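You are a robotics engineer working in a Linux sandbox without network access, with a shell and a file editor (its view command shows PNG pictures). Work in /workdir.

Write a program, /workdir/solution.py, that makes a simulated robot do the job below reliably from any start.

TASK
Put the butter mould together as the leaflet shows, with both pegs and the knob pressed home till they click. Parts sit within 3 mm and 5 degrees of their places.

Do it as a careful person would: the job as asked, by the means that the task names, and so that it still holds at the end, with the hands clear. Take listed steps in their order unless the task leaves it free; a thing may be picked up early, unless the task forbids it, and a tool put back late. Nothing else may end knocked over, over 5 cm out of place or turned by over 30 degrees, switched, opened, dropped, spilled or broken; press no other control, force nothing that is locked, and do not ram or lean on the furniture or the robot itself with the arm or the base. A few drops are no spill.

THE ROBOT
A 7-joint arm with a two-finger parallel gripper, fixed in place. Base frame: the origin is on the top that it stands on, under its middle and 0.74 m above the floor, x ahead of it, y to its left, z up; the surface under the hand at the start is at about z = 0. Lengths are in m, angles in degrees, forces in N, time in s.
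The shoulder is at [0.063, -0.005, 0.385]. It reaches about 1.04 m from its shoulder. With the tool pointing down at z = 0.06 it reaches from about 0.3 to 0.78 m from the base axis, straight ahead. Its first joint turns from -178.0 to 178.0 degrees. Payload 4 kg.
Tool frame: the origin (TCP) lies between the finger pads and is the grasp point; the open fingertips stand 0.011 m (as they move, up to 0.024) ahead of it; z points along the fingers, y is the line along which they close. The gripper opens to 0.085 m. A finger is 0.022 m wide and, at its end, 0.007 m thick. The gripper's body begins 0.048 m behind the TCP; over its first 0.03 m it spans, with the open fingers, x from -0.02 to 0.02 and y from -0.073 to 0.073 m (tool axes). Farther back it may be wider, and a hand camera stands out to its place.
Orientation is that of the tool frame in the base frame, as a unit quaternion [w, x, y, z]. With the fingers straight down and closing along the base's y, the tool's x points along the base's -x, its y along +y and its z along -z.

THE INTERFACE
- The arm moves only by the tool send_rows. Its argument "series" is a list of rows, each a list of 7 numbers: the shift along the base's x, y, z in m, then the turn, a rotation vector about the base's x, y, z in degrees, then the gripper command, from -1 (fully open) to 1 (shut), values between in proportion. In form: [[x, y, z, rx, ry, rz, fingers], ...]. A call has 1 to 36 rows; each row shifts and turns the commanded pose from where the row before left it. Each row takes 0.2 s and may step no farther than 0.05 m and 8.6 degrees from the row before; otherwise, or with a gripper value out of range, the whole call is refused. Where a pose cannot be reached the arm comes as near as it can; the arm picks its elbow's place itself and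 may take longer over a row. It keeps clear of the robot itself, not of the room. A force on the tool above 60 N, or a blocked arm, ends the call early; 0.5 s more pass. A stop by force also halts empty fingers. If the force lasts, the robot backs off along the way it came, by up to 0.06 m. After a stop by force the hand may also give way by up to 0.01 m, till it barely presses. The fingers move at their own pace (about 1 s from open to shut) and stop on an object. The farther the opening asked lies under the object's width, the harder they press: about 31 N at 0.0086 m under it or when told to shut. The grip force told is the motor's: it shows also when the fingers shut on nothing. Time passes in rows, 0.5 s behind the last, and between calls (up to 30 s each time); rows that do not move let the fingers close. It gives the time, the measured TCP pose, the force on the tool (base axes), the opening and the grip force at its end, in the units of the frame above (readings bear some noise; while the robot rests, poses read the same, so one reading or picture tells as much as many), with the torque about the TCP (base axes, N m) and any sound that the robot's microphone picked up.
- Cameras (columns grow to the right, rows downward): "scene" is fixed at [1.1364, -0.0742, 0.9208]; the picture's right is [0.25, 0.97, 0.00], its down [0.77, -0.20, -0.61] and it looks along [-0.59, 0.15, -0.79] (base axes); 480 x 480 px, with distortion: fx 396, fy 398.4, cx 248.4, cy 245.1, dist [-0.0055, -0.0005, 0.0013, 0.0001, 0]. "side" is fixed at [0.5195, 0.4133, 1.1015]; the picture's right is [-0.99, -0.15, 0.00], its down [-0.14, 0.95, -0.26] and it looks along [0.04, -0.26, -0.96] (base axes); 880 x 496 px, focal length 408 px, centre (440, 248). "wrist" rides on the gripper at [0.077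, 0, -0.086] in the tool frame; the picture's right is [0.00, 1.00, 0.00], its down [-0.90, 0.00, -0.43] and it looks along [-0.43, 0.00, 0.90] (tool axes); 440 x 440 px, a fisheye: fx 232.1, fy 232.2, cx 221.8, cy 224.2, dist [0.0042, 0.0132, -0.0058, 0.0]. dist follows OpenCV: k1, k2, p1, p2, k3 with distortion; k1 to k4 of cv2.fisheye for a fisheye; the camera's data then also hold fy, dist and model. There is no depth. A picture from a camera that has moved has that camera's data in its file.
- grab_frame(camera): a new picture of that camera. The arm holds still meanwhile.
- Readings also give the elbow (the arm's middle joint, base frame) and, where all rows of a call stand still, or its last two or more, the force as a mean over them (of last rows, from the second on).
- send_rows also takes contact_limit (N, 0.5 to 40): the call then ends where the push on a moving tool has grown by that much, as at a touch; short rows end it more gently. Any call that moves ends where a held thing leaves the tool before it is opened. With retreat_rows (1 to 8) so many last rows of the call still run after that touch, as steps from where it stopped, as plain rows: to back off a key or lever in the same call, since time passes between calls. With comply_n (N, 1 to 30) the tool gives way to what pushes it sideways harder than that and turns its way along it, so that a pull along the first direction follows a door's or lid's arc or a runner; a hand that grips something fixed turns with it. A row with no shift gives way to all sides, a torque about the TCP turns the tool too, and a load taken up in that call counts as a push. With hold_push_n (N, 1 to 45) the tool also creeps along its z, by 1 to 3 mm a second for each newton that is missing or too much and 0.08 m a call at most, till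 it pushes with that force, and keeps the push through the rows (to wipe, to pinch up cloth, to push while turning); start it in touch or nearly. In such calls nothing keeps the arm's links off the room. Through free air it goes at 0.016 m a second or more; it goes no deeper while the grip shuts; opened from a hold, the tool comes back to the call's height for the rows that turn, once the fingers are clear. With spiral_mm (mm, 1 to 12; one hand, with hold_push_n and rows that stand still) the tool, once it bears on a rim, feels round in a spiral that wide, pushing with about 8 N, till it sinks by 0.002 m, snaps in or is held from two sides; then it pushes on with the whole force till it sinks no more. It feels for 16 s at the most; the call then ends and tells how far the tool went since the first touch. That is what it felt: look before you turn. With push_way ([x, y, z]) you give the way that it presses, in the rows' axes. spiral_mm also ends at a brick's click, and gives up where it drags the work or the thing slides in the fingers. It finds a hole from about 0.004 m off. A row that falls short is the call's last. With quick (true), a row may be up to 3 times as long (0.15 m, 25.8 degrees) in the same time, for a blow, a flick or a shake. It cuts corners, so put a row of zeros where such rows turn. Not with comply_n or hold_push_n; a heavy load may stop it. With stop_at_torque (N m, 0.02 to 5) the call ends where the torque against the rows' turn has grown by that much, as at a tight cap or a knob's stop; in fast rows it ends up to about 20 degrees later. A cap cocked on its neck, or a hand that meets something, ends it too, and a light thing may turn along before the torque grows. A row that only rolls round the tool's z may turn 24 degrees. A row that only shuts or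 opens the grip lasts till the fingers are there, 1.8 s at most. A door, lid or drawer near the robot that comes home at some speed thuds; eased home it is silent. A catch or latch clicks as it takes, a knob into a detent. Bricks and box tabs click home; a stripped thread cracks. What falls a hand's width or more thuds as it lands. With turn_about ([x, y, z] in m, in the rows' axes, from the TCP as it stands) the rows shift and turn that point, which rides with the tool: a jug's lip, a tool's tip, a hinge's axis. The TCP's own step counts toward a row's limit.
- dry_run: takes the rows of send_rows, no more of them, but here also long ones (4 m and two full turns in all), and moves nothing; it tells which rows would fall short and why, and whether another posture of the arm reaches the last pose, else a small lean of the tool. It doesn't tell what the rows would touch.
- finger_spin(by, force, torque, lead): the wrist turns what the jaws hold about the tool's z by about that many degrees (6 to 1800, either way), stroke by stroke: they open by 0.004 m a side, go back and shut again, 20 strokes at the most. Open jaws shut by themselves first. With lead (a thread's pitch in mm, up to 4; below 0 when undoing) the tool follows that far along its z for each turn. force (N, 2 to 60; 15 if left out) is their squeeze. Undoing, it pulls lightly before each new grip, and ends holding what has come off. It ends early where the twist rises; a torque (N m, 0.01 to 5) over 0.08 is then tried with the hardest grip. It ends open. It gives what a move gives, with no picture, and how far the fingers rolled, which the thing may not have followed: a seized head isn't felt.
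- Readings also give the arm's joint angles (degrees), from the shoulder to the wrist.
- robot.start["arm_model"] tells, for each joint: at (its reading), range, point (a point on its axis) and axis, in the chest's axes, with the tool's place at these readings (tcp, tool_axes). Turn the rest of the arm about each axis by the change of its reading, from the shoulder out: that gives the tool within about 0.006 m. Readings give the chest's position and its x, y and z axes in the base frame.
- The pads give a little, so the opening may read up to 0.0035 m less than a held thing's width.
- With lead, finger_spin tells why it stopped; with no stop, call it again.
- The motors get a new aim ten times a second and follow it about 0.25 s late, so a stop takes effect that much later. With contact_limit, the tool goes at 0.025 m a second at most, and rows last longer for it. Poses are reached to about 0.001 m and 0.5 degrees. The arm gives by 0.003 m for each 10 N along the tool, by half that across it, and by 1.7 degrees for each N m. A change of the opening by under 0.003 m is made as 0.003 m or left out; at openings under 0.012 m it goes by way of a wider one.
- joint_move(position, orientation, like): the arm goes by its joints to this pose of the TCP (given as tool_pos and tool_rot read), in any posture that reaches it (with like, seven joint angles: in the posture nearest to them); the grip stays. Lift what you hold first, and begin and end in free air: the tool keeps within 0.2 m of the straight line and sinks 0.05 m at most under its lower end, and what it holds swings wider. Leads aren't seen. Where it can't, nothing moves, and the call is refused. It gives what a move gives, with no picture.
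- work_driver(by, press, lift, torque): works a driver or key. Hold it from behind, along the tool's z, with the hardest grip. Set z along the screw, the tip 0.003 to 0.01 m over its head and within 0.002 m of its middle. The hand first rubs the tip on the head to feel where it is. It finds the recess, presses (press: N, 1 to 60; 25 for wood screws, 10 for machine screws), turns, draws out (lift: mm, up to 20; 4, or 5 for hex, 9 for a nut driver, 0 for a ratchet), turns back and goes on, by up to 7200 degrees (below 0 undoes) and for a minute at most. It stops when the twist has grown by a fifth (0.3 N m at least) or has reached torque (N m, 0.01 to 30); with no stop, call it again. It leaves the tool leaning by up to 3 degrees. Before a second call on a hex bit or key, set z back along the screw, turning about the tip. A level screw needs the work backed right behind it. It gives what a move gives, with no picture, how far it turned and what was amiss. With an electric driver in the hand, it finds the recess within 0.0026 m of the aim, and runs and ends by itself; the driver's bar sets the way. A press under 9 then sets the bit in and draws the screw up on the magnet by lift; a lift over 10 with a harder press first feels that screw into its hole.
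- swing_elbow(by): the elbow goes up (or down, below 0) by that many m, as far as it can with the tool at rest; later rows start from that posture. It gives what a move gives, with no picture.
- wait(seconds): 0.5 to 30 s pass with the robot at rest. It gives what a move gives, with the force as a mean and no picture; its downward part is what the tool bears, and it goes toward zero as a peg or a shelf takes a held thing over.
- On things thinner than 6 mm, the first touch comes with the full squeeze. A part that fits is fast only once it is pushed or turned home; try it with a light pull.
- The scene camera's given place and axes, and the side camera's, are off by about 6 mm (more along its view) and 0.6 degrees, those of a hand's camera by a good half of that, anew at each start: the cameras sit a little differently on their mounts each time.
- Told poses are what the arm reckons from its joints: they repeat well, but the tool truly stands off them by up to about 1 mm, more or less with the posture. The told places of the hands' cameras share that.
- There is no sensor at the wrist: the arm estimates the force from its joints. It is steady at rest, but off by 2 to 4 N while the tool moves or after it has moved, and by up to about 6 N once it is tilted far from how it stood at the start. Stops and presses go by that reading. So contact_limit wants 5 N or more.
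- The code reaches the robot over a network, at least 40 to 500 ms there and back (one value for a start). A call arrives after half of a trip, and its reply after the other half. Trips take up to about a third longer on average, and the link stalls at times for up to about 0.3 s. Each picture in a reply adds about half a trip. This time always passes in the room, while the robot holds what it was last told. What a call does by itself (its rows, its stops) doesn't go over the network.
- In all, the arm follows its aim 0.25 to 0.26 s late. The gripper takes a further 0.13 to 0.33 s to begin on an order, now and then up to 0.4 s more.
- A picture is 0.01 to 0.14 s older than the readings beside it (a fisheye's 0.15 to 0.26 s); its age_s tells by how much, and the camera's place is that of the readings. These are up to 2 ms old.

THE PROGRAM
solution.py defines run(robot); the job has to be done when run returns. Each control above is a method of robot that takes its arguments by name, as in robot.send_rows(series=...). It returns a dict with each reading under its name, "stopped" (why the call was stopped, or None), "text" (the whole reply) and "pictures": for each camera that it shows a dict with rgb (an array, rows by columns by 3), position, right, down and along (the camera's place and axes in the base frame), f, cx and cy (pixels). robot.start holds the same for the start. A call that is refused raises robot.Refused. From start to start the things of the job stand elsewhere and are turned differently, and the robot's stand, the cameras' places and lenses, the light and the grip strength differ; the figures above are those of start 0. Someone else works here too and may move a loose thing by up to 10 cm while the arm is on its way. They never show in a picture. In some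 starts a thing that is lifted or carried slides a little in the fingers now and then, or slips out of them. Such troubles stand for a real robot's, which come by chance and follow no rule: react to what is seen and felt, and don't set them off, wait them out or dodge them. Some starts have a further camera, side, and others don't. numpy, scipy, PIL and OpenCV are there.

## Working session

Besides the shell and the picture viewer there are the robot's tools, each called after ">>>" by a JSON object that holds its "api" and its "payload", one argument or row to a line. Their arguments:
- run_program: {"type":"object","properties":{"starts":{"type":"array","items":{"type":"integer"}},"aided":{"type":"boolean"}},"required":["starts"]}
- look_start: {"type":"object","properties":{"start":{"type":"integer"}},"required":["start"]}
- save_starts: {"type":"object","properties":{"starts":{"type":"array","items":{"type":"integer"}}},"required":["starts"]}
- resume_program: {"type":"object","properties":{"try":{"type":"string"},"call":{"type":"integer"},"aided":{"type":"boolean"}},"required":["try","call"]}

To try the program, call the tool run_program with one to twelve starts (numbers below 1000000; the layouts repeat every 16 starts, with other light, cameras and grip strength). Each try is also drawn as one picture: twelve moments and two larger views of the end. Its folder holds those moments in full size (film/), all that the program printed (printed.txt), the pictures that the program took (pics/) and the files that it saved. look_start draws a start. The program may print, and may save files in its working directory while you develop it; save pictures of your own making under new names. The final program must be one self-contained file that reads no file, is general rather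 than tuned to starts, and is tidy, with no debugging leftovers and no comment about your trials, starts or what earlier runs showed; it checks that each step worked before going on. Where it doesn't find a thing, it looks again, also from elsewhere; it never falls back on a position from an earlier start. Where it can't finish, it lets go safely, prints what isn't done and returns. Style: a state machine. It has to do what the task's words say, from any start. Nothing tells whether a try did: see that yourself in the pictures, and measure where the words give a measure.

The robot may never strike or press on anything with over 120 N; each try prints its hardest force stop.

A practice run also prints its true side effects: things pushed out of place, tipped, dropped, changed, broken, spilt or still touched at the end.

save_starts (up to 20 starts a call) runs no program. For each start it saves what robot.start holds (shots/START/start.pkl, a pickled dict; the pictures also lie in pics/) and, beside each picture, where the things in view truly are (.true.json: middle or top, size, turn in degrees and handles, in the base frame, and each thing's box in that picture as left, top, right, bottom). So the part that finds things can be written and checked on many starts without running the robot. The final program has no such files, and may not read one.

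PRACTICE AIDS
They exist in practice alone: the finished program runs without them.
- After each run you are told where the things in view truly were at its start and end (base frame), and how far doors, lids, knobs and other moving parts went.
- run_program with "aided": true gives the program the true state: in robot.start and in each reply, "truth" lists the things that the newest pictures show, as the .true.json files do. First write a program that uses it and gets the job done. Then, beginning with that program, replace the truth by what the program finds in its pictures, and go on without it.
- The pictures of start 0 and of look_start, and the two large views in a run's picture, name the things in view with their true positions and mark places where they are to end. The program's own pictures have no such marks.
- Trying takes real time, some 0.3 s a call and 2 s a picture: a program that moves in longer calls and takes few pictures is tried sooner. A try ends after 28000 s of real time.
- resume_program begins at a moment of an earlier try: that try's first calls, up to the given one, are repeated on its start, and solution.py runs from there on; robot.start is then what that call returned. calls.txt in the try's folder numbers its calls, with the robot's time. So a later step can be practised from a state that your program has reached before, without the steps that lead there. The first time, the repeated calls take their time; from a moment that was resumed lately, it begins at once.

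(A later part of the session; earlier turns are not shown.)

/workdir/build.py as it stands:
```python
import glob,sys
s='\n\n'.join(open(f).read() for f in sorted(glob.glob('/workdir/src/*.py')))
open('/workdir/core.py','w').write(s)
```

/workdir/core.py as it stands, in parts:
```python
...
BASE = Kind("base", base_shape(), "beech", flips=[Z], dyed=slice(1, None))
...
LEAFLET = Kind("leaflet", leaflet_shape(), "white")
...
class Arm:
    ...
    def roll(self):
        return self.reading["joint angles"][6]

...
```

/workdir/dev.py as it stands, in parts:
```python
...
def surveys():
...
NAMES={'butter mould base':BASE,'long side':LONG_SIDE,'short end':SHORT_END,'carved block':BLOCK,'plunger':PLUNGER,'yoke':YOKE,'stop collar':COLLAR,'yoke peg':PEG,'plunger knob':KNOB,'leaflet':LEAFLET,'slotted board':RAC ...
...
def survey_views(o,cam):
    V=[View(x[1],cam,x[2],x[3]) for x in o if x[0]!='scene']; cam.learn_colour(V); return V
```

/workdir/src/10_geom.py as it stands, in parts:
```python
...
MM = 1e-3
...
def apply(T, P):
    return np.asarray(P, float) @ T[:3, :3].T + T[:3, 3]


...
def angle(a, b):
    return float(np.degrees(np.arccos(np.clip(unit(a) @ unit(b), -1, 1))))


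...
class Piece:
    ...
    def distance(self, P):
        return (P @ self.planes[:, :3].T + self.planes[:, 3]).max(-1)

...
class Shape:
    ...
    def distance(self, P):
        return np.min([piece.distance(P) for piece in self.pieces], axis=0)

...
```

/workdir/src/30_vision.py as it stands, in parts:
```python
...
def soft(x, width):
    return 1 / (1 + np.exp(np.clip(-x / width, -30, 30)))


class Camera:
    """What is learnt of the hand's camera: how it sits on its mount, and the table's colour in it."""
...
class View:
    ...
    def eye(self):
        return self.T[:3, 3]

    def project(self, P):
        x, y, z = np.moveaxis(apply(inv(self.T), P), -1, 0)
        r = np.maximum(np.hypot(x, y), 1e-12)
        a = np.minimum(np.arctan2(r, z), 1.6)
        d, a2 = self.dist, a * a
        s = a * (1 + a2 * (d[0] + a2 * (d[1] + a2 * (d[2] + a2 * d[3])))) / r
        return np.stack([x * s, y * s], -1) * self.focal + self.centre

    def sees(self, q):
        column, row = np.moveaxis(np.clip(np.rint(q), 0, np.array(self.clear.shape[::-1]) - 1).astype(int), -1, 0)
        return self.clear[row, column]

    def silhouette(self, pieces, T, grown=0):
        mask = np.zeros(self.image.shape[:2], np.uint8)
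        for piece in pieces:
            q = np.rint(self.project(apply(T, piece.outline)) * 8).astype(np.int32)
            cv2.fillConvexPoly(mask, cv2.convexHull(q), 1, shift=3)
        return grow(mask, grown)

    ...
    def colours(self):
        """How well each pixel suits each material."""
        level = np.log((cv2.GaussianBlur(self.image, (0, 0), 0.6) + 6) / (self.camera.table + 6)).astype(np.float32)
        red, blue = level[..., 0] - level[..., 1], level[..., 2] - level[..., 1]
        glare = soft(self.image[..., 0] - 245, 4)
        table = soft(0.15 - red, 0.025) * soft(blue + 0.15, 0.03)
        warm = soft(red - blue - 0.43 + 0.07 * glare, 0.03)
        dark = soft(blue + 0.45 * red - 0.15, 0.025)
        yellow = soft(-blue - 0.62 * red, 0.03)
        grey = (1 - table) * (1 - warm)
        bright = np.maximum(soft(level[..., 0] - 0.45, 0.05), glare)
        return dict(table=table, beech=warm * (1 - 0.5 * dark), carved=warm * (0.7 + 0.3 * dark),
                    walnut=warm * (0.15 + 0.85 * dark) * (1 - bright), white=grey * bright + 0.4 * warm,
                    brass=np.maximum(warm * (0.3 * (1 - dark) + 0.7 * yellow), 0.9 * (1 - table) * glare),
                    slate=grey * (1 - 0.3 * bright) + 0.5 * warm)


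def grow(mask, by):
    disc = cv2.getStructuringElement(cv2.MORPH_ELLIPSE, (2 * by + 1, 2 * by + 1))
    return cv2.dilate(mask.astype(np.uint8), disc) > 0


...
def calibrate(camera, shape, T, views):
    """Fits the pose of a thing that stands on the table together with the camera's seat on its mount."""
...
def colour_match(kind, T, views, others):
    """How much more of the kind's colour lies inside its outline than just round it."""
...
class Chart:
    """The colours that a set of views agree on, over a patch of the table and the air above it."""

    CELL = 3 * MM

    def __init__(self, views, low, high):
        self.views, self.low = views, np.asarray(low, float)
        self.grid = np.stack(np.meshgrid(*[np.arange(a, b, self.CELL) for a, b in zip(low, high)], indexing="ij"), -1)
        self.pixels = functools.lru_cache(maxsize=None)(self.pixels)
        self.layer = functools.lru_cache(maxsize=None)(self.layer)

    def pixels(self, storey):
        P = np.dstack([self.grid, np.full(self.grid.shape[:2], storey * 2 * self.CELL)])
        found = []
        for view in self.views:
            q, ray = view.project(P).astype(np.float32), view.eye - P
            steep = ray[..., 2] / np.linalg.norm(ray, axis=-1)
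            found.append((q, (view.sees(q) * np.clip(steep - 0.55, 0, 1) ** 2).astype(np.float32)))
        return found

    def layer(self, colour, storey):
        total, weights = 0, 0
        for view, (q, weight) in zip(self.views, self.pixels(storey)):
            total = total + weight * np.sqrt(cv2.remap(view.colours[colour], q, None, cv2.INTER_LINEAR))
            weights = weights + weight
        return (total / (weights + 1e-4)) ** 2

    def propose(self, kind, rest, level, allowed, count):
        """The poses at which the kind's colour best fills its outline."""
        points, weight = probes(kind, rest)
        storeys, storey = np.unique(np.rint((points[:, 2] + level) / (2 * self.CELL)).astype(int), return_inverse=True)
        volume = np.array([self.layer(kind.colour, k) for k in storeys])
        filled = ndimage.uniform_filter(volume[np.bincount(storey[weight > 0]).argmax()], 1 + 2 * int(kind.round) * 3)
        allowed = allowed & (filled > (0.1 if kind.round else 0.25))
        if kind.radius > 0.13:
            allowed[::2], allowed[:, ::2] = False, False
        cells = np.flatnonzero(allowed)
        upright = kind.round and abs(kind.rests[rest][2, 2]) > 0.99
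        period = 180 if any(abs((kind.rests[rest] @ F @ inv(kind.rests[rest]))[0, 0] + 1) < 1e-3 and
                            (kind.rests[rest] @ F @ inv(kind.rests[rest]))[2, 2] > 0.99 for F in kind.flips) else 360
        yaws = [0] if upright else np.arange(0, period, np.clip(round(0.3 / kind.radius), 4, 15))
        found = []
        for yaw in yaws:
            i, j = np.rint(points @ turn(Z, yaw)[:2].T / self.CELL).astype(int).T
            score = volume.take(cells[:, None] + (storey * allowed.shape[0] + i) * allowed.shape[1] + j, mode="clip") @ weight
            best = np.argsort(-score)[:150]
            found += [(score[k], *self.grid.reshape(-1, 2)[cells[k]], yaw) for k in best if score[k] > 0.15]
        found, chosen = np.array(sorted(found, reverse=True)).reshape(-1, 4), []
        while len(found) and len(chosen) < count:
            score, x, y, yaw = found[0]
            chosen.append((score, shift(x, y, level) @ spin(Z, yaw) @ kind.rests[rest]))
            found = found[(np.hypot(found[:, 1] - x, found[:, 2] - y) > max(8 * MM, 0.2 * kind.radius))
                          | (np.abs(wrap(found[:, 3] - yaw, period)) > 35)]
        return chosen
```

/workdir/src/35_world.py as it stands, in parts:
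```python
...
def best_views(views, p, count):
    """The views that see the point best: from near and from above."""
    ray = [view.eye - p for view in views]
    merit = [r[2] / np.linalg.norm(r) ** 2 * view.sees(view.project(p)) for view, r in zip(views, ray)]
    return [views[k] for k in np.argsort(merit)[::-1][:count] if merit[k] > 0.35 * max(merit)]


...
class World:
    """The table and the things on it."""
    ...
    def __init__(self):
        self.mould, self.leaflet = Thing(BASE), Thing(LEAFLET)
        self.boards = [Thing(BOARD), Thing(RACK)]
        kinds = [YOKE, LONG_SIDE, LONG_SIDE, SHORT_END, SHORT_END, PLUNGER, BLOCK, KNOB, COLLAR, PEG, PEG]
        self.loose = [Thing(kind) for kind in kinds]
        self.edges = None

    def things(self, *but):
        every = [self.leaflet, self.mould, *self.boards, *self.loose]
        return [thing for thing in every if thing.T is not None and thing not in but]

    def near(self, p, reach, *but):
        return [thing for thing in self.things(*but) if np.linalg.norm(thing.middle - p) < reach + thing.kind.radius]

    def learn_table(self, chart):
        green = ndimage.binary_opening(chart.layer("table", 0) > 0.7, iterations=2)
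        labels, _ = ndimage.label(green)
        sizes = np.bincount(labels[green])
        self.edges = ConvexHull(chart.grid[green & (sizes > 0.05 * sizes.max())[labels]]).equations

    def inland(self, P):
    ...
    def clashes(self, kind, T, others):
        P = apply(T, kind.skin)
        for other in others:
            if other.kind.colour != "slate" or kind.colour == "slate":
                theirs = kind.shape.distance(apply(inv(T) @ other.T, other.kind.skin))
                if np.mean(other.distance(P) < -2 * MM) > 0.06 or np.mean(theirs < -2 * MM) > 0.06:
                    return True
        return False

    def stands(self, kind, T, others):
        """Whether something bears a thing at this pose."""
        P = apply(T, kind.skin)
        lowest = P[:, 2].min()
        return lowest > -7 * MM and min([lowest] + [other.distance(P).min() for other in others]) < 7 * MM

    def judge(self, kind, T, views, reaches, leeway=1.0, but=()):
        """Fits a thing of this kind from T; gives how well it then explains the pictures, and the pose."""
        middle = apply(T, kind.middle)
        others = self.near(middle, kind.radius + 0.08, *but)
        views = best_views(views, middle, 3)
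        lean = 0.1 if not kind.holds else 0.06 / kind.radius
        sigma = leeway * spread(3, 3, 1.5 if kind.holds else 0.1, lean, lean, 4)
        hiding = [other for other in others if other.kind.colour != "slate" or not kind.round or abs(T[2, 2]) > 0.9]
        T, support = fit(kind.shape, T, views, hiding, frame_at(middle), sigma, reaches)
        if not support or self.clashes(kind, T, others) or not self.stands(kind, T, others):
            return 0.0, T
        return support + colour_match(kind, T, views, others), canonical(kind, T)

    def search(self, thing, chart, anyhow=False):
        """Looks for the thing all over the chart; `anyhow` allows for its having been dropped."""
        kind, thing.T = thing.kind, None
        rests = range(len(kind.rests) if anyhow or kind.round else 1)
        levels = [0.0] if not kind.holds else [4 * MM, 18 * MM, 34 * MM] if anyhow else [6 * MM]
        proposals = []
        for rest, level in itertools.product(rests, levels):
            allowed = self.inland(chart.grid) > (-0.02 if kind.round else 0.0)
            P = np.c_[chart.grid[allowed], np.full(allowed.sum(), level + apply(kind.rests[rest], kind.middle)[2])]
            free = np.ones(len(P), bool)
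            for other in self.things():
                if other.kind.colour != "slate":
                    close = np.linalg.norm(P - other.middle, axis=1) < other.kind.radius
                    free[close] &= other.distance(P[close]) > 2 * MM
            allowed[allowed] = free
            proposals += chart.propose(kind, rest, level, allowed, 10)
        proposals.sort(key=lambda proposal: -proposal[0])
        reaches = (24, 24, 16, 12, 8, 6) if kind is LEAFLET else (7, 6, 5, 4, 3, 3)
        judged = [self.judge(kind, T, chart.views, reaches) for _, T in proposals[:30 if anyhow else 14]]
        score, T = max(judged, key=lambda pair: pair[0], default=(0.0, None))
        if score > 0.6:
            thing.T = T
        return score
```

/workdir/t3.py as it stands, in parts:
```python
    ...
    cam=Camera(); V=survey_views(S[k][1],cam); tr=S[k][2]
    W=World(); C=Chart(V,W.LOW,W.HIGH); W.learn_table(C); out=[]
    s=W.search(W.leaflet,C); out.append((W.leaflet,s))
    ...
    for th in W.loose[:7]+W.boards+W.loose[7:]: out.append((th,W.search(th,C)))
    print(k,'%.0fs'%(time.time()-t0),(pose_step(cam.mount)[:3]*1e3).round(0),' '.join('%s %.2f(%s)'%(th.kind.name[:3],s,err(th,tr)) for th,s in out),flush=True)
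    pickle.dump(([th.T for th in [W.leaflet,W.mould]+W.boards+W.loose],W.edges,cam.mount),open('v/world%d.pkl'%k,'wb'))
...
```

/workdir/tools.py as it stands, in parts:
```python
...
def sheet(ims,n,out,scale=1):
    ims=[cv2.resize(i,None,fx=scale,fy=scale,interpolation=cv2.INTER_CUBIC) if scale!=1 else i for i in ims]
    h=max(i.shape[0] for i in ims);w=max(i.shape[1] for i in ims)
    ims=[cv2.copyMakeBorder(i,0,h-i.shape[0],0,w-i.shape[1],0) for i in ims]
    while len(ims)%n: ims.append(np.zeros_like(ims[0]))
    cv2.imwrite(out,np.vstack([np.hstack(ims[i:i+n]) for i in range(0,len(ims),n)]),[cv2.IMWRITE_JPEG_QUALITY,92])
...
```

View /workdir/v/a.jpg

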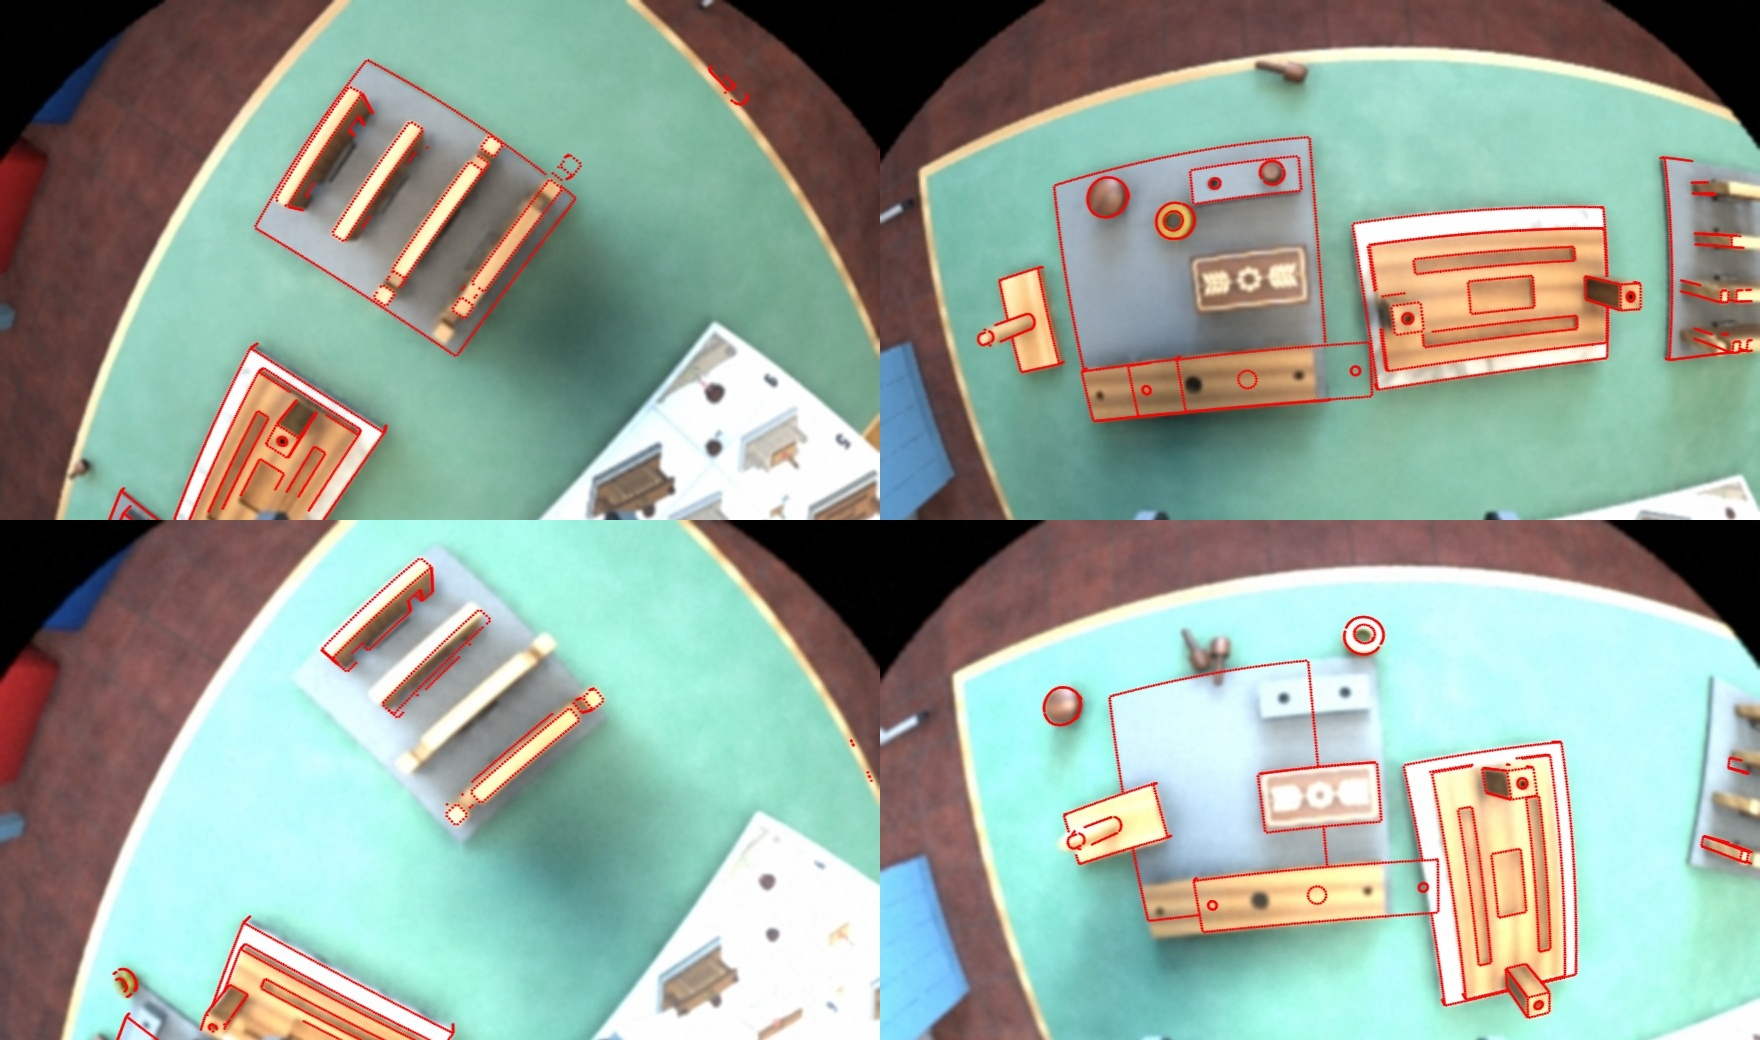

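```bash
cd /workdir; python - <<'EOF'
p='/workdir/src/30_vision.py'; s=open(p).read()
s=s.replace('''    CELL = 3 * MM

    def __init__(self, views, low, high):
        self.views, self.low = views, np.asarray(low, float)
        self.grid = np.stack(np.meshgrid(*[np.arange(a, b, self.CELL) for a, b in zip(low, high)], indexing="ij"), -1)
        self.pixels = functools.lru_cache(maxsize=None)(self.pixels)
        self.layer = functools.lru_cache(maxsize=None)(self.layer)

    def pixels(self, storey):
        P = np.dstack([self.grid, np.full(self.grid.shape[:2], storey * 2 * self.CELL)])
        found = []
        for view in self.views:
            q, ray = view.project(P).astype(np.float32), view.eye - P
            steep = ray[..., 2] / np.linalg.norm(ray, axis=-1)
            found.append((q, (view.sees(q) * np.clip(steep - 0.55, 0, 1) ** 2).astype(np.float32)))
        return found

    def layer(self, colour, storey):
        total, weights = 0, 0
        for view, (q, weight) in zip(self.views, self.pixels(storey)):
            total = total + weight * np.sqrt(cv2.remap(view.colours[colour], q, None, cv2.INTER_LINEAR))
            weights = weights + weight
        return (total / (weights + 1e-4)) ** 2
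''','''    def __init__(self, views, low, high, cell=3 * MM):
        self.views, self.cell, self.storeys = views, cell, {}
        self.grid = np.stack(np.meshgrid(*[np.arange(a, b, cell) for a, b in zip(low, high)], indexing="ij"), -1)

    def layer(self, colour, storey):
        if storey not in self.storeys:
            P = np.dstack([self.grid, np.full(self.grid.shape[:2], storey * 2 * self.cell)])
            totals, weights = dict.fromkeys(self.views[0].colours, 0), 1e-4
            for view in self.views:
                q, ray = view.project(P).astype(np.float32), view.eye - P
                steep = ray[..., 2] / np.linalg.norm(ray, axis=-1)
                weight = (view.sees(q) * np.clip(steep - 0.5, 0, 1) ** 2).astype(np.float32)
                weights = weights + weight
                for name, image in view.colours.items():
                    totals[name] = totals[name] + weight * cv2.remap(np.sqrt(image), q, None, cv2.INTER_LINEAR)
            self.storeys[storey] = {name: (total / weights) ** 2 for name, total in totals.items()}
        return self.storeys[storey][colour]
''')
s=s.replace("self.CELL","self.cell")
s=s.replace("        if kind.radius > 0.13:\n","        if kind.radius > 42 * self.cell:\n")
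s=s.replace('''        return dict(table=table, beech=warm * (1 - 0.5 * dark), carved=warm * (0.7 + 0.3 * dark),
''','''        burnt = 0.7 * soft(self.image.min(2) - 238, 5)
        return dict(table=table, beech=np.maximum(warm * (1 - 0.5 * dark), burnt),
                    carved=np.maximum(warm * (0.6 + 0.4 * dark), burnt),
''')
open(p,'w').write(s)
p='/workdir/src/35_world.py'; s=open(p).read()
s=s.replace('''        self.edges = ConvexHull(chart.grid[green & (sizes > 0.05 * sizes.max())[labels]]).equations
''','''        hull = ConvexHull(chart.grid[green & (sizes > 0.05 * sizes.max())[labels]])
        self.edges, self.rim = hull.equations, hull.points[hull.vertices]

    def screen(self, view):
        """Takes the leaflet's drawings out of a view, and tones down the floor beyond the table."""
        if self.leaflet.T is not None:
            view.clear &= ~view.silhouette(LEAFLET.shape.pieces, self.leaflet.T, 4)
        t = np.linspace(0, 1, 25)[:, None]
        rim = np.concatenate([a + t * (b - a) for a, b in zip(self.rim, np.roll(self.rim, -1, axis=0))])
        top = np.zeros(view.clear.shape, np.uint8)
        cv2.fillPoly(top, [np.rint(view.project(np.c_[rim, np.zeros(len(rim))])).astype(np.int32)], 1)
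        beyond = ~grow(top, int(0.016 * view.focal[0] / view.eye[2]))
        for name in ("walnut", "carved"):
            view.colours[name][beyond] *= 0.3
        return view

    def chart(self, views, p=None, reach=0.0):
        """A chart of the whole table, or of a patch round p."""
        low, high = self.rim.min(0) - 0.05, self.rim.max(0) + 0.05
        if p is not None:
            low, high = np.maximum(low, p[:2] - reach), np.minimum(high, p[:2] + reach)
        return Chart(views, low, high)
''')
s=s.replace("        self.edges = None\n","        self.edges = self.rim = None\n")
s=s.replace("        return lowest > -7 * MM and min([lowest] + [other.distance(P).min() for other in others]) < 7 * MM","        borne = lowest < 22 * MM or any(other.distance(P).min() < 7 * MM for other in others)\n        return lowest > -7 * MM and borne")
open(p,'w').write(s)
p='/workdir/t3.py'; s=open(p).read()
a=s.index("    W=World()"); b=s.index("    print(k,'%.0fs'")
s=s[:a]+'''    W=World(); C=Chart(V,W.LOW,W.HIGH,.006); W.learn_table(C); out=[]
    s=W.search(W.leaflet,C); out.append((W.leaflet,s))
    for v in V: W.screen(v)
    C=W.chart(V)
    s=W.search(W.mould,C); W.mould.T=calibrate(cam,BASE.shape,W.mould.T,V); out.append((W.mould,s))
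    C=W.chart(V)
    for th in W.loose[:7]+W.boards+W.loose[7:]: out.append((th,W.search(th,C)))
'''+s[b:]
open(p,'w').write(s)
EOF
python build.py; cat > rt3.sh <<'EOF'
export OMP_NUM_THREADS=1; (python t3.py 0 1 2 3 4 5 6 7 > v/o1.txt 2>&1 & python t3.py 8 9 10 11 12 13 14 15 > v/o2.txt 2>&1; wait); cat v/o1.txt v/o2.txt
EOF
sh rt3.sh
```

```text
0 15s [-3.  2. -3.] lea 1.24(4,1) bas 1.14(1,-0) yok 1.68(1,-0) lon 1.60(1,0) lon 1.55(1,0) sho 1.65(1,0) sho 1.64(0,0) plu 1.71(2,0) car 1.14(2,-2) but 1.13(1,90) slo 1.23(2,1) kno 1.53(2,1) col 0.67(13,69) peg 1.38(2,3) peg 0.15(NONE)
1 13s [-3. -0. -1.] lea 1.37(1,-1) bas 1.21(3,1) yok 1.56(3,0) lon 1.45(3,0) lon 1.44(3,-0) sho 1.45(3,0) sho 1.38(3,0) plu 1.49(2,1) car 1.12(3,-1) but 0.70(568,90) slo 1.17(4,-0) kno 1.20(3,3) col 1.16(3,2) peg 1.04(3,-1) peg 0.90(19,88)
2 14s [ 2.  1. -4.] lea 1.33(3,0) bas 1.35(0,-0) yok 1.78(1,0) lon 1.68(1,0) lon 1.67(1,0) sho 1.69(1,-0) sho 1.69(1,0) plu 1.70(2,-0) car 1.23(7,1) but 0.87(600,6) slo 1.33(1,0) kno 1.53(2,1) col 1.29(1,4) peg 1.41(0,-1) peg 1.07(6,19)
3 14s [ 2. -2. -7.] lea 1.18(8,0) bas 1.04(1,0) yok 1.51(4,-0) lon 1.45(3,0) lon 1.44(3,0) sho 1.45(3,0) sho 1.45(3,0) plu 1.49(2,0) car 1.02(3,0) but 1.14(2,0) slo 0.93(570,-0) kno 1.29(1,5) col 1.08(1,2) peg 1.15(2,-1) peg 0.20(NONE)
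4 14s [2. 1. 5.] lea 1.36(5,-1) bas 1.33(1,-0) yok 1.70(1,0) lon 1.66(2,0) lon 1.56(2,-0) sho 1.71(2,-0) sho 0.52(NONE) plu 1.71(1,0) car 1.27(6,0) but 0.77(581,-3) slo 1.23(3,-0) kno 1.59(1,1) col 1.36(1,6) peg 1.51(1,2) peg 1.30(1,2)
5 14s [ 1.  2. -1.] lea 1.23(5,0) bas 1.11(2,1) yok 1.73(2,0) lon 1.54(4,0) lon 0.42(NONE) sho 0.88(8,1) sho 1.34(3,0) plu 1.34(1,0) car 0.91(4,0) but 0.99(581,0) slo 1.42(4,1) kno 1.47(2,0) col 1.45(3,1) peg 1.30(2,2) peg 0.82(658,179)
6 14s [1. 3. 0.] lea 1.43(4,-0) bas 1.35(2,0) yok 1.71(2,0) lon 1.61(2,-0) lon 1.58(2,-0) sho 1.69(2,-0) sho 1.68(3,-0) plu 1.68(1,0) car 1.28(4,0) but 1.32(2,0) slo 1.24(2,0) kno 1.63(1,1) col 1.33(1,-15) peg 1.46(1,-1) peg 1.42(2,-2)
7 14s [ 1. -0. -3.] lea 1.31(4,1) bas 1.34(2,0) yok 1.67(3,0) lon 1.61(3,0) lon 1.52(2,0) sho 1.60(4,0) sho 0.37(NONE) plu 1.66(5,1) car 1.40(3,1) but 0.72(611,-12) slo 1.16(3,0) kno 1.54(4,2) col 1.19(3,1) peg 1.09(16,79) peg 0.82(6,-2)
8 14s [-2. -0.  1.] lea 1.40(1,1) bas 1.28(4,0) yok 1.76(4,0) lon 1.59(5,1) lon 1.58(5,0) sho 1.69(6,0) sho 1.66(6,1) plu 1.66(4,1) car 1.30(5,-0) but 0.90(605,-4) slo 1.31(6,1) kno 1.54(5,3) col 1.35(5,3) peg 0.00(NONE) peg 0.00(NONE)
9 12s [ 1.  1. -6.] lea 1.30(9,0) bas 1.05(5,0) yok 1.68(5,1) lon 1.55(6,1) lon 1.54(6,1) sho 1.65(8,1) sho 1.62(7,0) plu 1.67(4,0) car 1.31(4,1) but 1.03(4,-90) slo 0.98(614,8) kno 1.40(6,5) col 1.02(5,-30) peg 0.00(NONE) peg 0.00(NONE)
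10 14s [-1. -0. -0.] lea 1.33(1,-0) bas 1.20(2,1) yok 1.51(3,0) lon 1.55(4,0) lon 1.48(3,0) sho 1.61(4,0) sho 1.62(3,0) plu 1.57(4,0) car 1.27(5,0) but 0.74(590,-8) slo 1.33(4,0) kno 1.41(3,1) col 1.19(4,2) peg 1.21(4,3) peg 0.97(18,89)
11 15s [-0.  3. -3.] lea 1.30(4,-0) bas 1.05(1,-0) yok 1.71(1,-0) lon 1.57(1,-0) lon 1.51(1,0) sho 1.47(1,1) sho 1.38(1,0) plu 1.68(3,-0) car 1.10(6,1) but 0.69(608,4) slo 1.40(2,0) kno 1.46(1,3) col 1.38(1,4) peg 1.31(2,1) peg 0.56(NONE)
12 17s [ 1.  3. -4.] lea 1.42(7,0) bas 0.97(1,0) yok 1.61(2,-0) lon 1.51(2,0) lon 1.47(1,0) sho 1.50(1,0) sho 1.50(1,0) plu 1.68(1,0) car 1.23(3,1) but 0.72(598,-7) slo 1.21(3,0) kno 1.55(1,2) col 1.38(3,3) peg 1.26(3,-2) peg 1.02(17,88)
13 18s [-1.  2. -5.] lea 0.68(175,95) bas 1.26(1,0) yok 1.68(2,0) lon 1.57(2,1) lon 1.56(2,1) sho 1.66(2,0) sho 1.58(2,0) plu 1.69(1,0) car 1.27(4,0) but 0.68(532,-173) slo 1.20(4,1) kno 1.47(2,2) col 1.54(2,3) peg 1.45(2,0) peg 1.22(16,88)
14 14s [-1.  2. -4.] lea 1.12(5,-0) bas 0.76(3,1) yok 1.67(3,0) lon 1.46(5,-0) lon 1.30(6,0) sho 0.42(NONE) sho 0.42(NONE) plu 1.43(4,1) car 1.08(13,1) but 0.00(NONE) slo 0.00(NONE) kno 1.41(4,1) col 1.02(3,-13) peg 0.85(4,-5) peg 0.88(23,81)
15 13s [1. 3. 2.] lea 1.25(4,-0) bas 1.12(1,0) yok 1.72(1,0) lon 1.50(2,0) lon 1.47(2,0) sho 1.64(2,0) sho 1.50(2,0) plu 1.77(3,-0) car 1.28(3,1) but 0.66(590,5) slo 1.29(1,-0) kno 1.17(2,-89) col 1.48(3,2) peg 1.39(2,-0) peg 1.28(2,0)
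```

```bash
cd /workdir; python - <<'EOF'
p='/workdir/src/35_world.py'; s=open(p).read()
s=s.replace('''            if other.kind.colour != "slate" or kind.colour == "slate":
''','''            if bool(other.kind.holds) == bool(kind.holds) or "slate" not in (kind.colour, other.kind.colour):
''')
open(p,'w').write(s)
EOF
python build.py; cat > t4.py <<'EOF'
from dev import *
import tools,time,sys
S=surveys(); np.set_printoptions(precision=2,suppress=True,linewidth=200)
ims=[]
for arg in sys.argv[1:]:
    k,i=map(int,arg.split(':'))
    cam=Camera(); V=survey_views(S[k][1],cam); tr=S[k][2]
    W=World(); W.learn_table(Chart(V,W.LOW,W.HIGH,.006))
    Ts,_,cam.mount=pickle.load(open('v/world%d.pkl'%k,'rb'))
    for th,T in zip([W.leaflet,W.mould]+W.boards+W.loose,Ts): th.T=T
    for v in V: W.screen(v)
    th=(W.loose+W.boards)[i]
    for o in W.loose[i+1:]: o.T=None
    C=W.chart(V); J=W.judge; cs=[np.array(t['centre']) for t in tr if NAMES[t['name']] is th.kind]
    d=lambda T:min(np.linalg.norm(apply(T,th.kind.middle)-c) for c in cs)*1e3
    def judge(kind,T,views,reaches,**kw):
        s,U=J(kind,T,views,reaches,**kw); o=W.near(U[:3,3],.2)
        if d(T)<30: print('   from %.0f to %.0f tilt %.0f score %.2f col %.2f z %.0f'%(d(T),d(U),angle(U[:3,2],Z),s,colour_match(kind,U,best_views(V,U[:3,3],3),o),apply(U,kind.skin)[:,2].min()*1e3),W.clashes(kind,U,o))
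        else: print('.',end='')
        return s,U
    W.judge=judge; print(arg,th.kind.name); W.search(th,C); print()
    c=max(cs,key=lambda c:min([1]+[np.linalg.norm(o.middle-c) for o in W.things(th) if o.kind is th.kind]))
    w=max(.05,th.kind.radius*1.3); row=[]
    for v in best_views(V,c,2):
        q=v.project(c); r=int(w*232/np.linalg.norm(v.eye-c)); x,y=np.rint(q).astype(int)+60
        for im in (v.image[...,::-1].astype(np.uint8),cv2.cvtColor((v.colours[th.kind.colour]*255).astype(np.uint8),cv2.COLOR_GRAY2BGR)):
            row.append(cv2.resize(cv2.copyMakeBorder(im,60,60,60,60,0)[y-r:y+r,x-r:x+r],(190,190),interpolation=cv2.INTER_CUBIC))
    ims.append(np.hstack(row))
tools.sheet(ims,2,'v/a.jpg')
EOF
python t4.py 4:4 5:2 7:4 0:10 3:10 9:9 8:9 11:10 12:10 0:8
```

```text
4:4 short end
..........
5:2 long side
..........
7:4 short end
..........
0:10 peg
..........   from 6 to 7 tilt 2 score 0.00 col -0.01 z 6 True
...
3:10 peg
   from 16 to 15 tilt 177 score 0.00 col 0.65 z 5 True
   from 24 to 23 tilt 89 score 0.00 col 0.31 z 8 True
   from 11 to 14 tilt 91 score 0.00 col 0.25 z 6 True
   from 26 to 25 tilt 90 score 0.00 col 0.22 z 5 True
....   from 21 to 23 tilt 89 score 0.11 col -0.01 z 7 False
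..   from 23 to 21 tilt 178 score 0.00 col 0.59 z 6 True
   from 18 to 22 tilt 179 score 0.00 col 0.28 z 7 True
   from 26 to 23 tilt 178 score 0.78 col 0.42 z 3 False

9:9 peg
   from 24 to 25 tilt 90 score 0.00 col 0.64 z 6 True
...   from 24 to 21 tilt 89 score 0.00 col 0.22 z 6 True
....   from 24 to 24 tilt 90 score 0.00 col 0.50 z 6 True
....
8:9 peg
..............
11:10 peg
.............   from 7 to 8 tilt 1 score 0.00 col -0.01 z 5 True

12:10 peg
   from 18 to 17 tilt 178 score 1.02 col 0.62 z 4 False
...   from 26 to 26 tilt 90 score 0.74 col 0.41 z 6 False
.   from 24 to 24 tilt 90 score 0.00 col 0.44 z 6 True
.   from 8 to 5 tilt 91 score 0.58 col 0.26 z 5 False
.....
0:8 collar
........   from 6 to 7 tilt 1 score 0.62 col 0.31 z 4 False
   from 14 to 13 tilt 90 score 0.67 col 0.30 z 5 False
.
```

View /workdir/v/a.jpg

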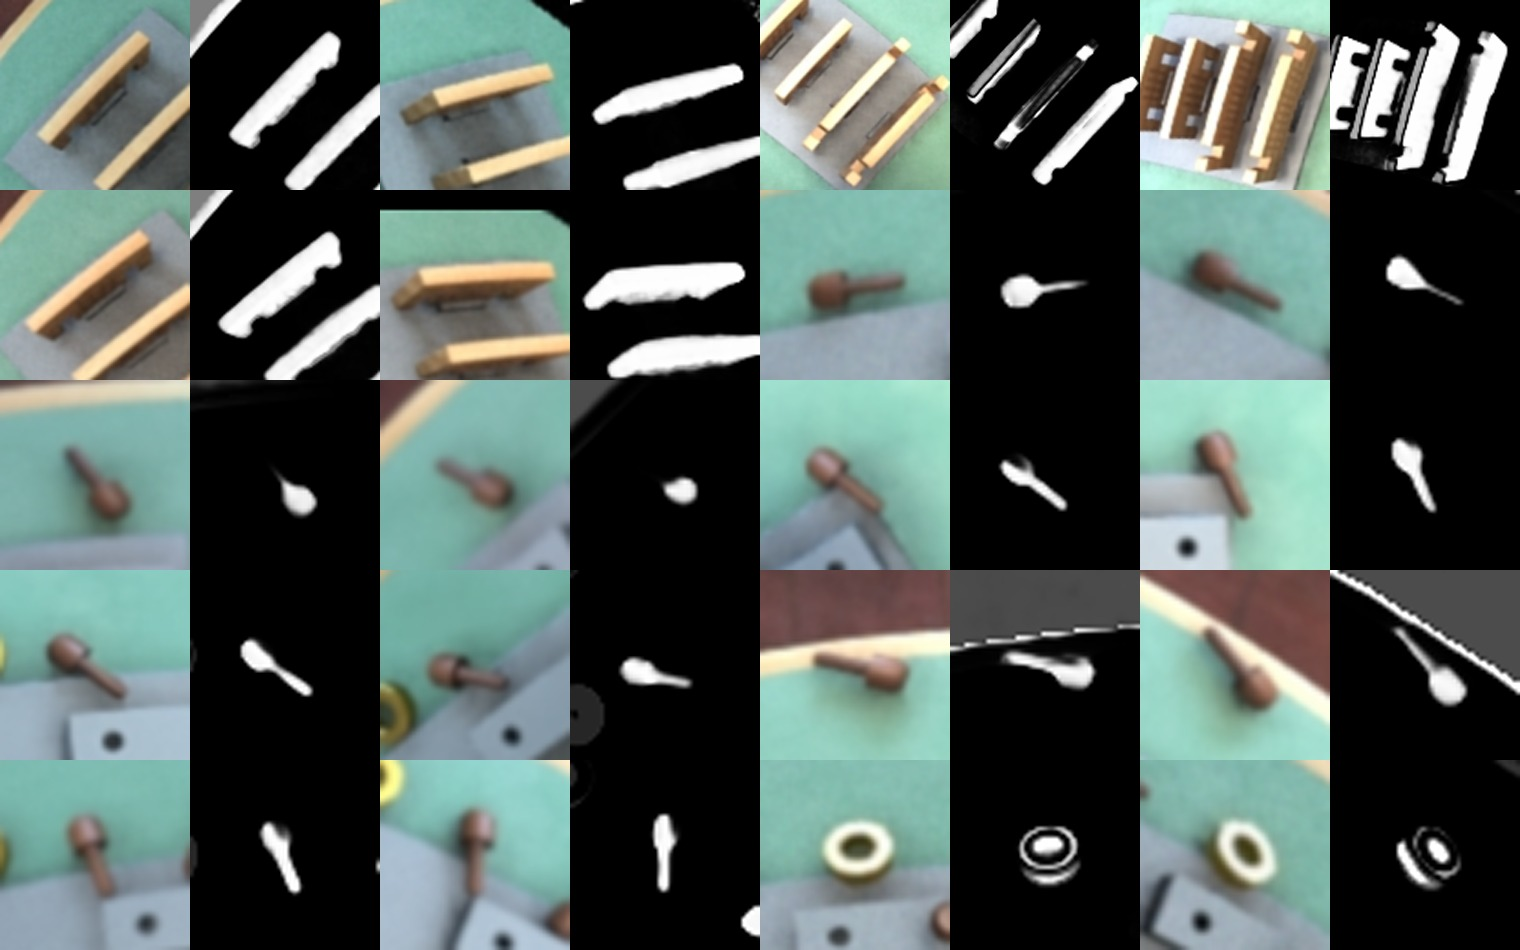

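```bash
cd /workdir; python - <<'EOF'
p='/workdir/src/30_vision.py'; s=open(p).read()
a=s.index("        glare = soft("); b=s.index("def grow(")
s=s[:a]+'''        glare = soft(self.image[..., 0] - min(238, 1.72 * self.camera.table[0]), 4)
        table = soft(0.15 - red, 0.025) * soft(blue + 0.15, 0.03) * (1 - glare)
        warm = soft(red - blue - 0.42 + 0.07 * glare + 0.1 * soft(-0.2 - level[..., 1], 0.05), 0.03)
        dark = soft(blue + 0.45 * red - 0.13, 0.03) * (1 - glare)
        yellow = soft(-blue - 0.62 * red, 0.03)
        grey = (1 - table) * (1 - warm)
        cream = glare * (0.5 + 0.5 * soft(0.03 - blue, 0.02))
        return dict(table=table, beech=np.maximum(warm * (1 - 0.5 * dark), cream),
                    carved=np.maximum(warm * (0.6 + 0.4 * dark), cream), walnut=warm * (0.1 + 0.9 * dark),
                    brass=np.maximum(warm * (0.3 * (1 - dark) + 0.7 * yellow), cream),
                    white=grey * np.maximum(soft(level[..., 0] - 0.45, 0.05), glare) + 0.4 * warm,
                    slate=grey * (1 - 0.3 * glare) + 0.6 * warm)


'''+s[b:]
open(p,'w').write(s)
p='/workdir/src/35_world.py'; s=open(p).read()
s=s.replace("int(0.016 * view.focal[0] / view.eye[2])","int(0.007 * view.focal[0] / view.eye[2])")
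s=s.replace("(-0.02 if kind.round else 0.0)","(-0.025 if kind.round else -0.05)")
s=s.replace("low, high = self.rim.min(0) - 0.05, self.rim.max(0) + 0.05","low, high = self.rim.min(0) - 0.1, self.rim.max(0) + 0.1")
s=s.replace("levels = [0.0] if not kind.holds else [4 * MM, 18 * MM, 34 * MM] if anyhow else [6 * MM]","levels = [0.0] + [8 * MM] * bool(kind.holds) + [20 * MM, 32 * MM] * anyhow")
s=s.replace("lean = 0.1 if not kind.holds else 0.06 / kind.radius","lean = 0.1 if not kind.holds else 8 if kind.round else 0.06 / kind.radius")
s=s.replace("            proposals += chart.propose(kind, rest, level, allowed, 10)\n","            proposals += [(score, T, 0.12 * rest ** 0.5) for score, T in chart.propose(kind, rest, level, allowed, 8)]\n")
s=s.replace("proposals.sort(key=lambda proposal: -proposal[0])","proposals.sort(key=lambda proposal: proposal[2] - proposal[0])")
s=s.replace('''        judged = [self.judge(kind, T, chart.views, reaches) for _, T in proposals[:30 if anyhow else 14]]
        score, T = max(judged, key=lambda pair: pair[0], default=(0.0, None))
''','''        judged = [(*self.judge(kind, T, chart.views, reaches), odd) for _, T, odd in proposals[:32 if anyhow else 16]]
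        score, T, _ = max(judged, key=lambda entry: entry[0] - entry[2], default=(0.0, None, 0))
''')
open(p,'w').write(s)
EOF
python build.py; sh rt3.sh
```

```text
0 25s [-3.  2. -3.] lea 1.24(4,1) bas 0.92(1,-0) yok 1.63(1,-0) lon 1.50(1,0) lon 1.49(929,-89) sho 1.59(1,0) sho 1.67(0,0) plu 1.69(2,0) car 1.66(176,-15) but 1.22(1,0) slo 1.14(2,0) kno 1.61(2,2) col 1.23(1,-6) peg 1.62(2,3) peg 1.42(1,3)
1 26s [-3. -0. -1.] lea 1.36(1,-1) bas 1.05(3,1) yok 1.52(3,0) lon 1.42(935,-90) lon 1.40(3,-0) sho 1.38(3,0) sho 0.62(504,-90) plu 1.47(1,1) car 1.58(175,-12) but 1.10(2,0) slo 1.02(4,0) kno 1.40(5,6) col 1.33(4,15) peg 1.31(3,-5) peg 0.92(93,-8)
2 27s [ 2.  1. -4.] lea 1.35(3,0) bas 1.15(0,-0) yok 1.75(1,0) lon 1.64(1,0) lon 1.64(1,0) sho 1.73(1,0) sho 1.71(1,-0) plu 1.69(2,-0) car 1.37(6,1) but 1.38(2,1) slo 1.32(1,0) kno 1.63(1,2) col 1.49(1,8) peg 1.62(0,-1) peg 1.60(1,-0)
3 26s [ 1. -1. -8.] lea 1.20(8,0) bas 0.67(18,1) yok 1.45(5,0) lon 1.41(915,-90) lon 1.38(5,0) sho 1.45(5,0) sho 1.50(5,0) plu 1.48(5,1) car 1.44(155,-0) but 1.08(3,1) slo 1.07(5,1) kno 1.46(5,11) col 1.21(5,14) peg 1.34(6,-3) peg 0.69(37,4)
4 29s [2. 1. 5.] lea 1.33(5,-1) bas 1.10(1,-0) yok 1.64(1,0) lon 1.54(2,0) lon 1.48(923,-87) sho 0.54(NONE) sho 0.54(NONE) plu 1.69(1,0) car 1.26(2,0) but 1.40(1,0) slo 1.26(578,3) kno 1.68(1,1) col 1.54(1,12) peg 1.72(2,2) peg 1.48(1,-1)
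5 24s [ 1.  2. -1.] lea 1.31(5,0) bas 1.08(2,1) yok 1.71(2,0) lon 1.58(4,0) lon 1.46(3,1) sho 1.26(943,89) sho 1.00(6,6) plu 1.59(2,0) car 1.27(4,1) but 1.44(3,-180) slo 1.35(4,1) kno 1.58(2,1) col 1.38(3,9) peg 1.40(3,-1) peg 1.52(2,4)
6 36s [1. 3. 0.] lea 1.43(4,-0) bas 1.26(2,0) yok 1.63(2,0) lon 1.53(2,-0) lon 1.51(2,-0) sho 1.69(2,-0) sho 1.63(2,-0) plu 1.64(1,0) car 1.39(6,-0) but 1.31(2,0) slo 1.23(2,-0) kno 1.74(1,2) col 1.35(2,-13) peg 1.64(1,-1) peg 1.55(2,-1)
7 33s [ 1. -0. -3.] lea 1.31(3,1) bas 1.15(2,0) yok 1.61(3,0) lon 1.51(2,0) lon 1.37(2,0) sho 1.54(3,0) sho 0.92(1024,-77) plu 1.69(5,1) car 1.56(133,79) but 1.23(4,0) slo 1.11(3,1) kno 1.62(4,2) col 1.42(4,2) peg 1.30(5,-4) peg 1.24(8,14)
8 25s [-2. -0.  1.] lea 1.39(1,1) bas 1.16(4,0) yok 1.72(4,0) lon 1.48(5,1) lon 1.46(5,0) sho 1.67(6,0) sho 1.59(6,1) plu 1.65(4,1) car 1.35(5,-0) but 0.94(29,0) slo 1.24(6,1) kno 1.65(5,5) col 1.58(5,8) peg 1.35(6,-4) peg 1.35(6,-4)
9 23s [ 1.  1. -6.] lea 1.33(9,1) bas 1.01(5,0) yok 1.65(4,1) lon 1.43(6,1) lon 1.41(6,1) sho 1.65(8,1) sho 1.55(7,0) plu 1.72(5,0) car 1.45(5,1) but 1.05(4,-90) slo 1.18(6,1) kno 1.50(6,9) col 0.99(6,-30) peg 1.45(6,1) peg 1.37(8,4)
10 27s [-1. -0. -0.] lea 1.32(1,-0) bas 1.09(2,1) yok 1.47(3,0) lon 1.43(4,0) lon 1.36(3,0) sho 1.57(3,0) sho 1.52(4,0) plu 1.58(4,0) car 1.41(153,0) but 1.11(2,-180) slo 1.22(4,0) kno 1.50(3,2) col 1.30(4,5) peg 1.36(4,5) peg 0.79(87,-7)
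11 32s [-0.  3. -3.] lea 1.32(4,-0) bas 1.12(1,-0) yok 1.66(1,-0) lon 1.48(2,-0) lon 1.43(2,0) sho 1.49(1,1) sho 1.46(1,0) plu 1.70(2,-0) car 1.61(151,-0) but 1.30(1,0) slo 1.25(2,0) kno 1.55(1,5) col 1.35(1,8) peg 1.60(2,2) peg 1.47(2,-3)
12 33s [ 1.  3. -4.] lea 1.39(6,-0) bas 0.92(1,0) yok 1.57(1,-0) lon 1.42(2,0) lon 1.38(1,0) sho 1.45(1,0) sho 1.47(1,0) plu 1.70(1,0) car 1.28(3,1) but 1.31(1,0) slo 1.17(598,7) kno 1.67(2,5) col 1.53(1,5) peg 1.44(3,-3) peg 1.34(3,-4)
13 43s [-1.  2. -5.] lea 0.70(148,75) bas 1.14(1,0) yok 1.62(2,0) lon 1.50(2,1) lon 1.47(2,1) sho 1.66(2,0) sho 1.54(1,0) plu 1.68(1,0) car 1.36(4,0) but 1.30(1,0) slo 1.16(4,1) kno 1.59(3,4) col 1.66(2,7) peg 1.57(2,0) peg 1.33(4,-8)
14 32s [-1.  2. -4.] lea 1.17(4,0) bas 0.92(3,1) yok 1.63(3,0) lon 1.44(935,-83) lon 1.38(5,-0) sho 0.48(NONE) sho 0.48(NONE) plu 1.45(5,1) car 1.71(154,-0) but 1.23(4,0) slo 1.03(4,0) kno 1.55(4,4) col 1.12(3,-1) peg 1.02(10,1) peg 0.93(152,-3)
15 30s [1. 3. 2.] lea 1.29(4,-0) bas 1.08(1,0) yok 1.65(1,0) lon 1.40(2,0) lon 1.38(2,0) sho 1.64(2,0) sho 1.45(2,0) plu 1.76(3,-0) car 1.39(4,0) but 1.09(2,-90) slo 1.13(1,1) kno 1.33(3,-88) col 1.44(3,4) peg 1.61(2,1) peg 1.52(2,1)
```

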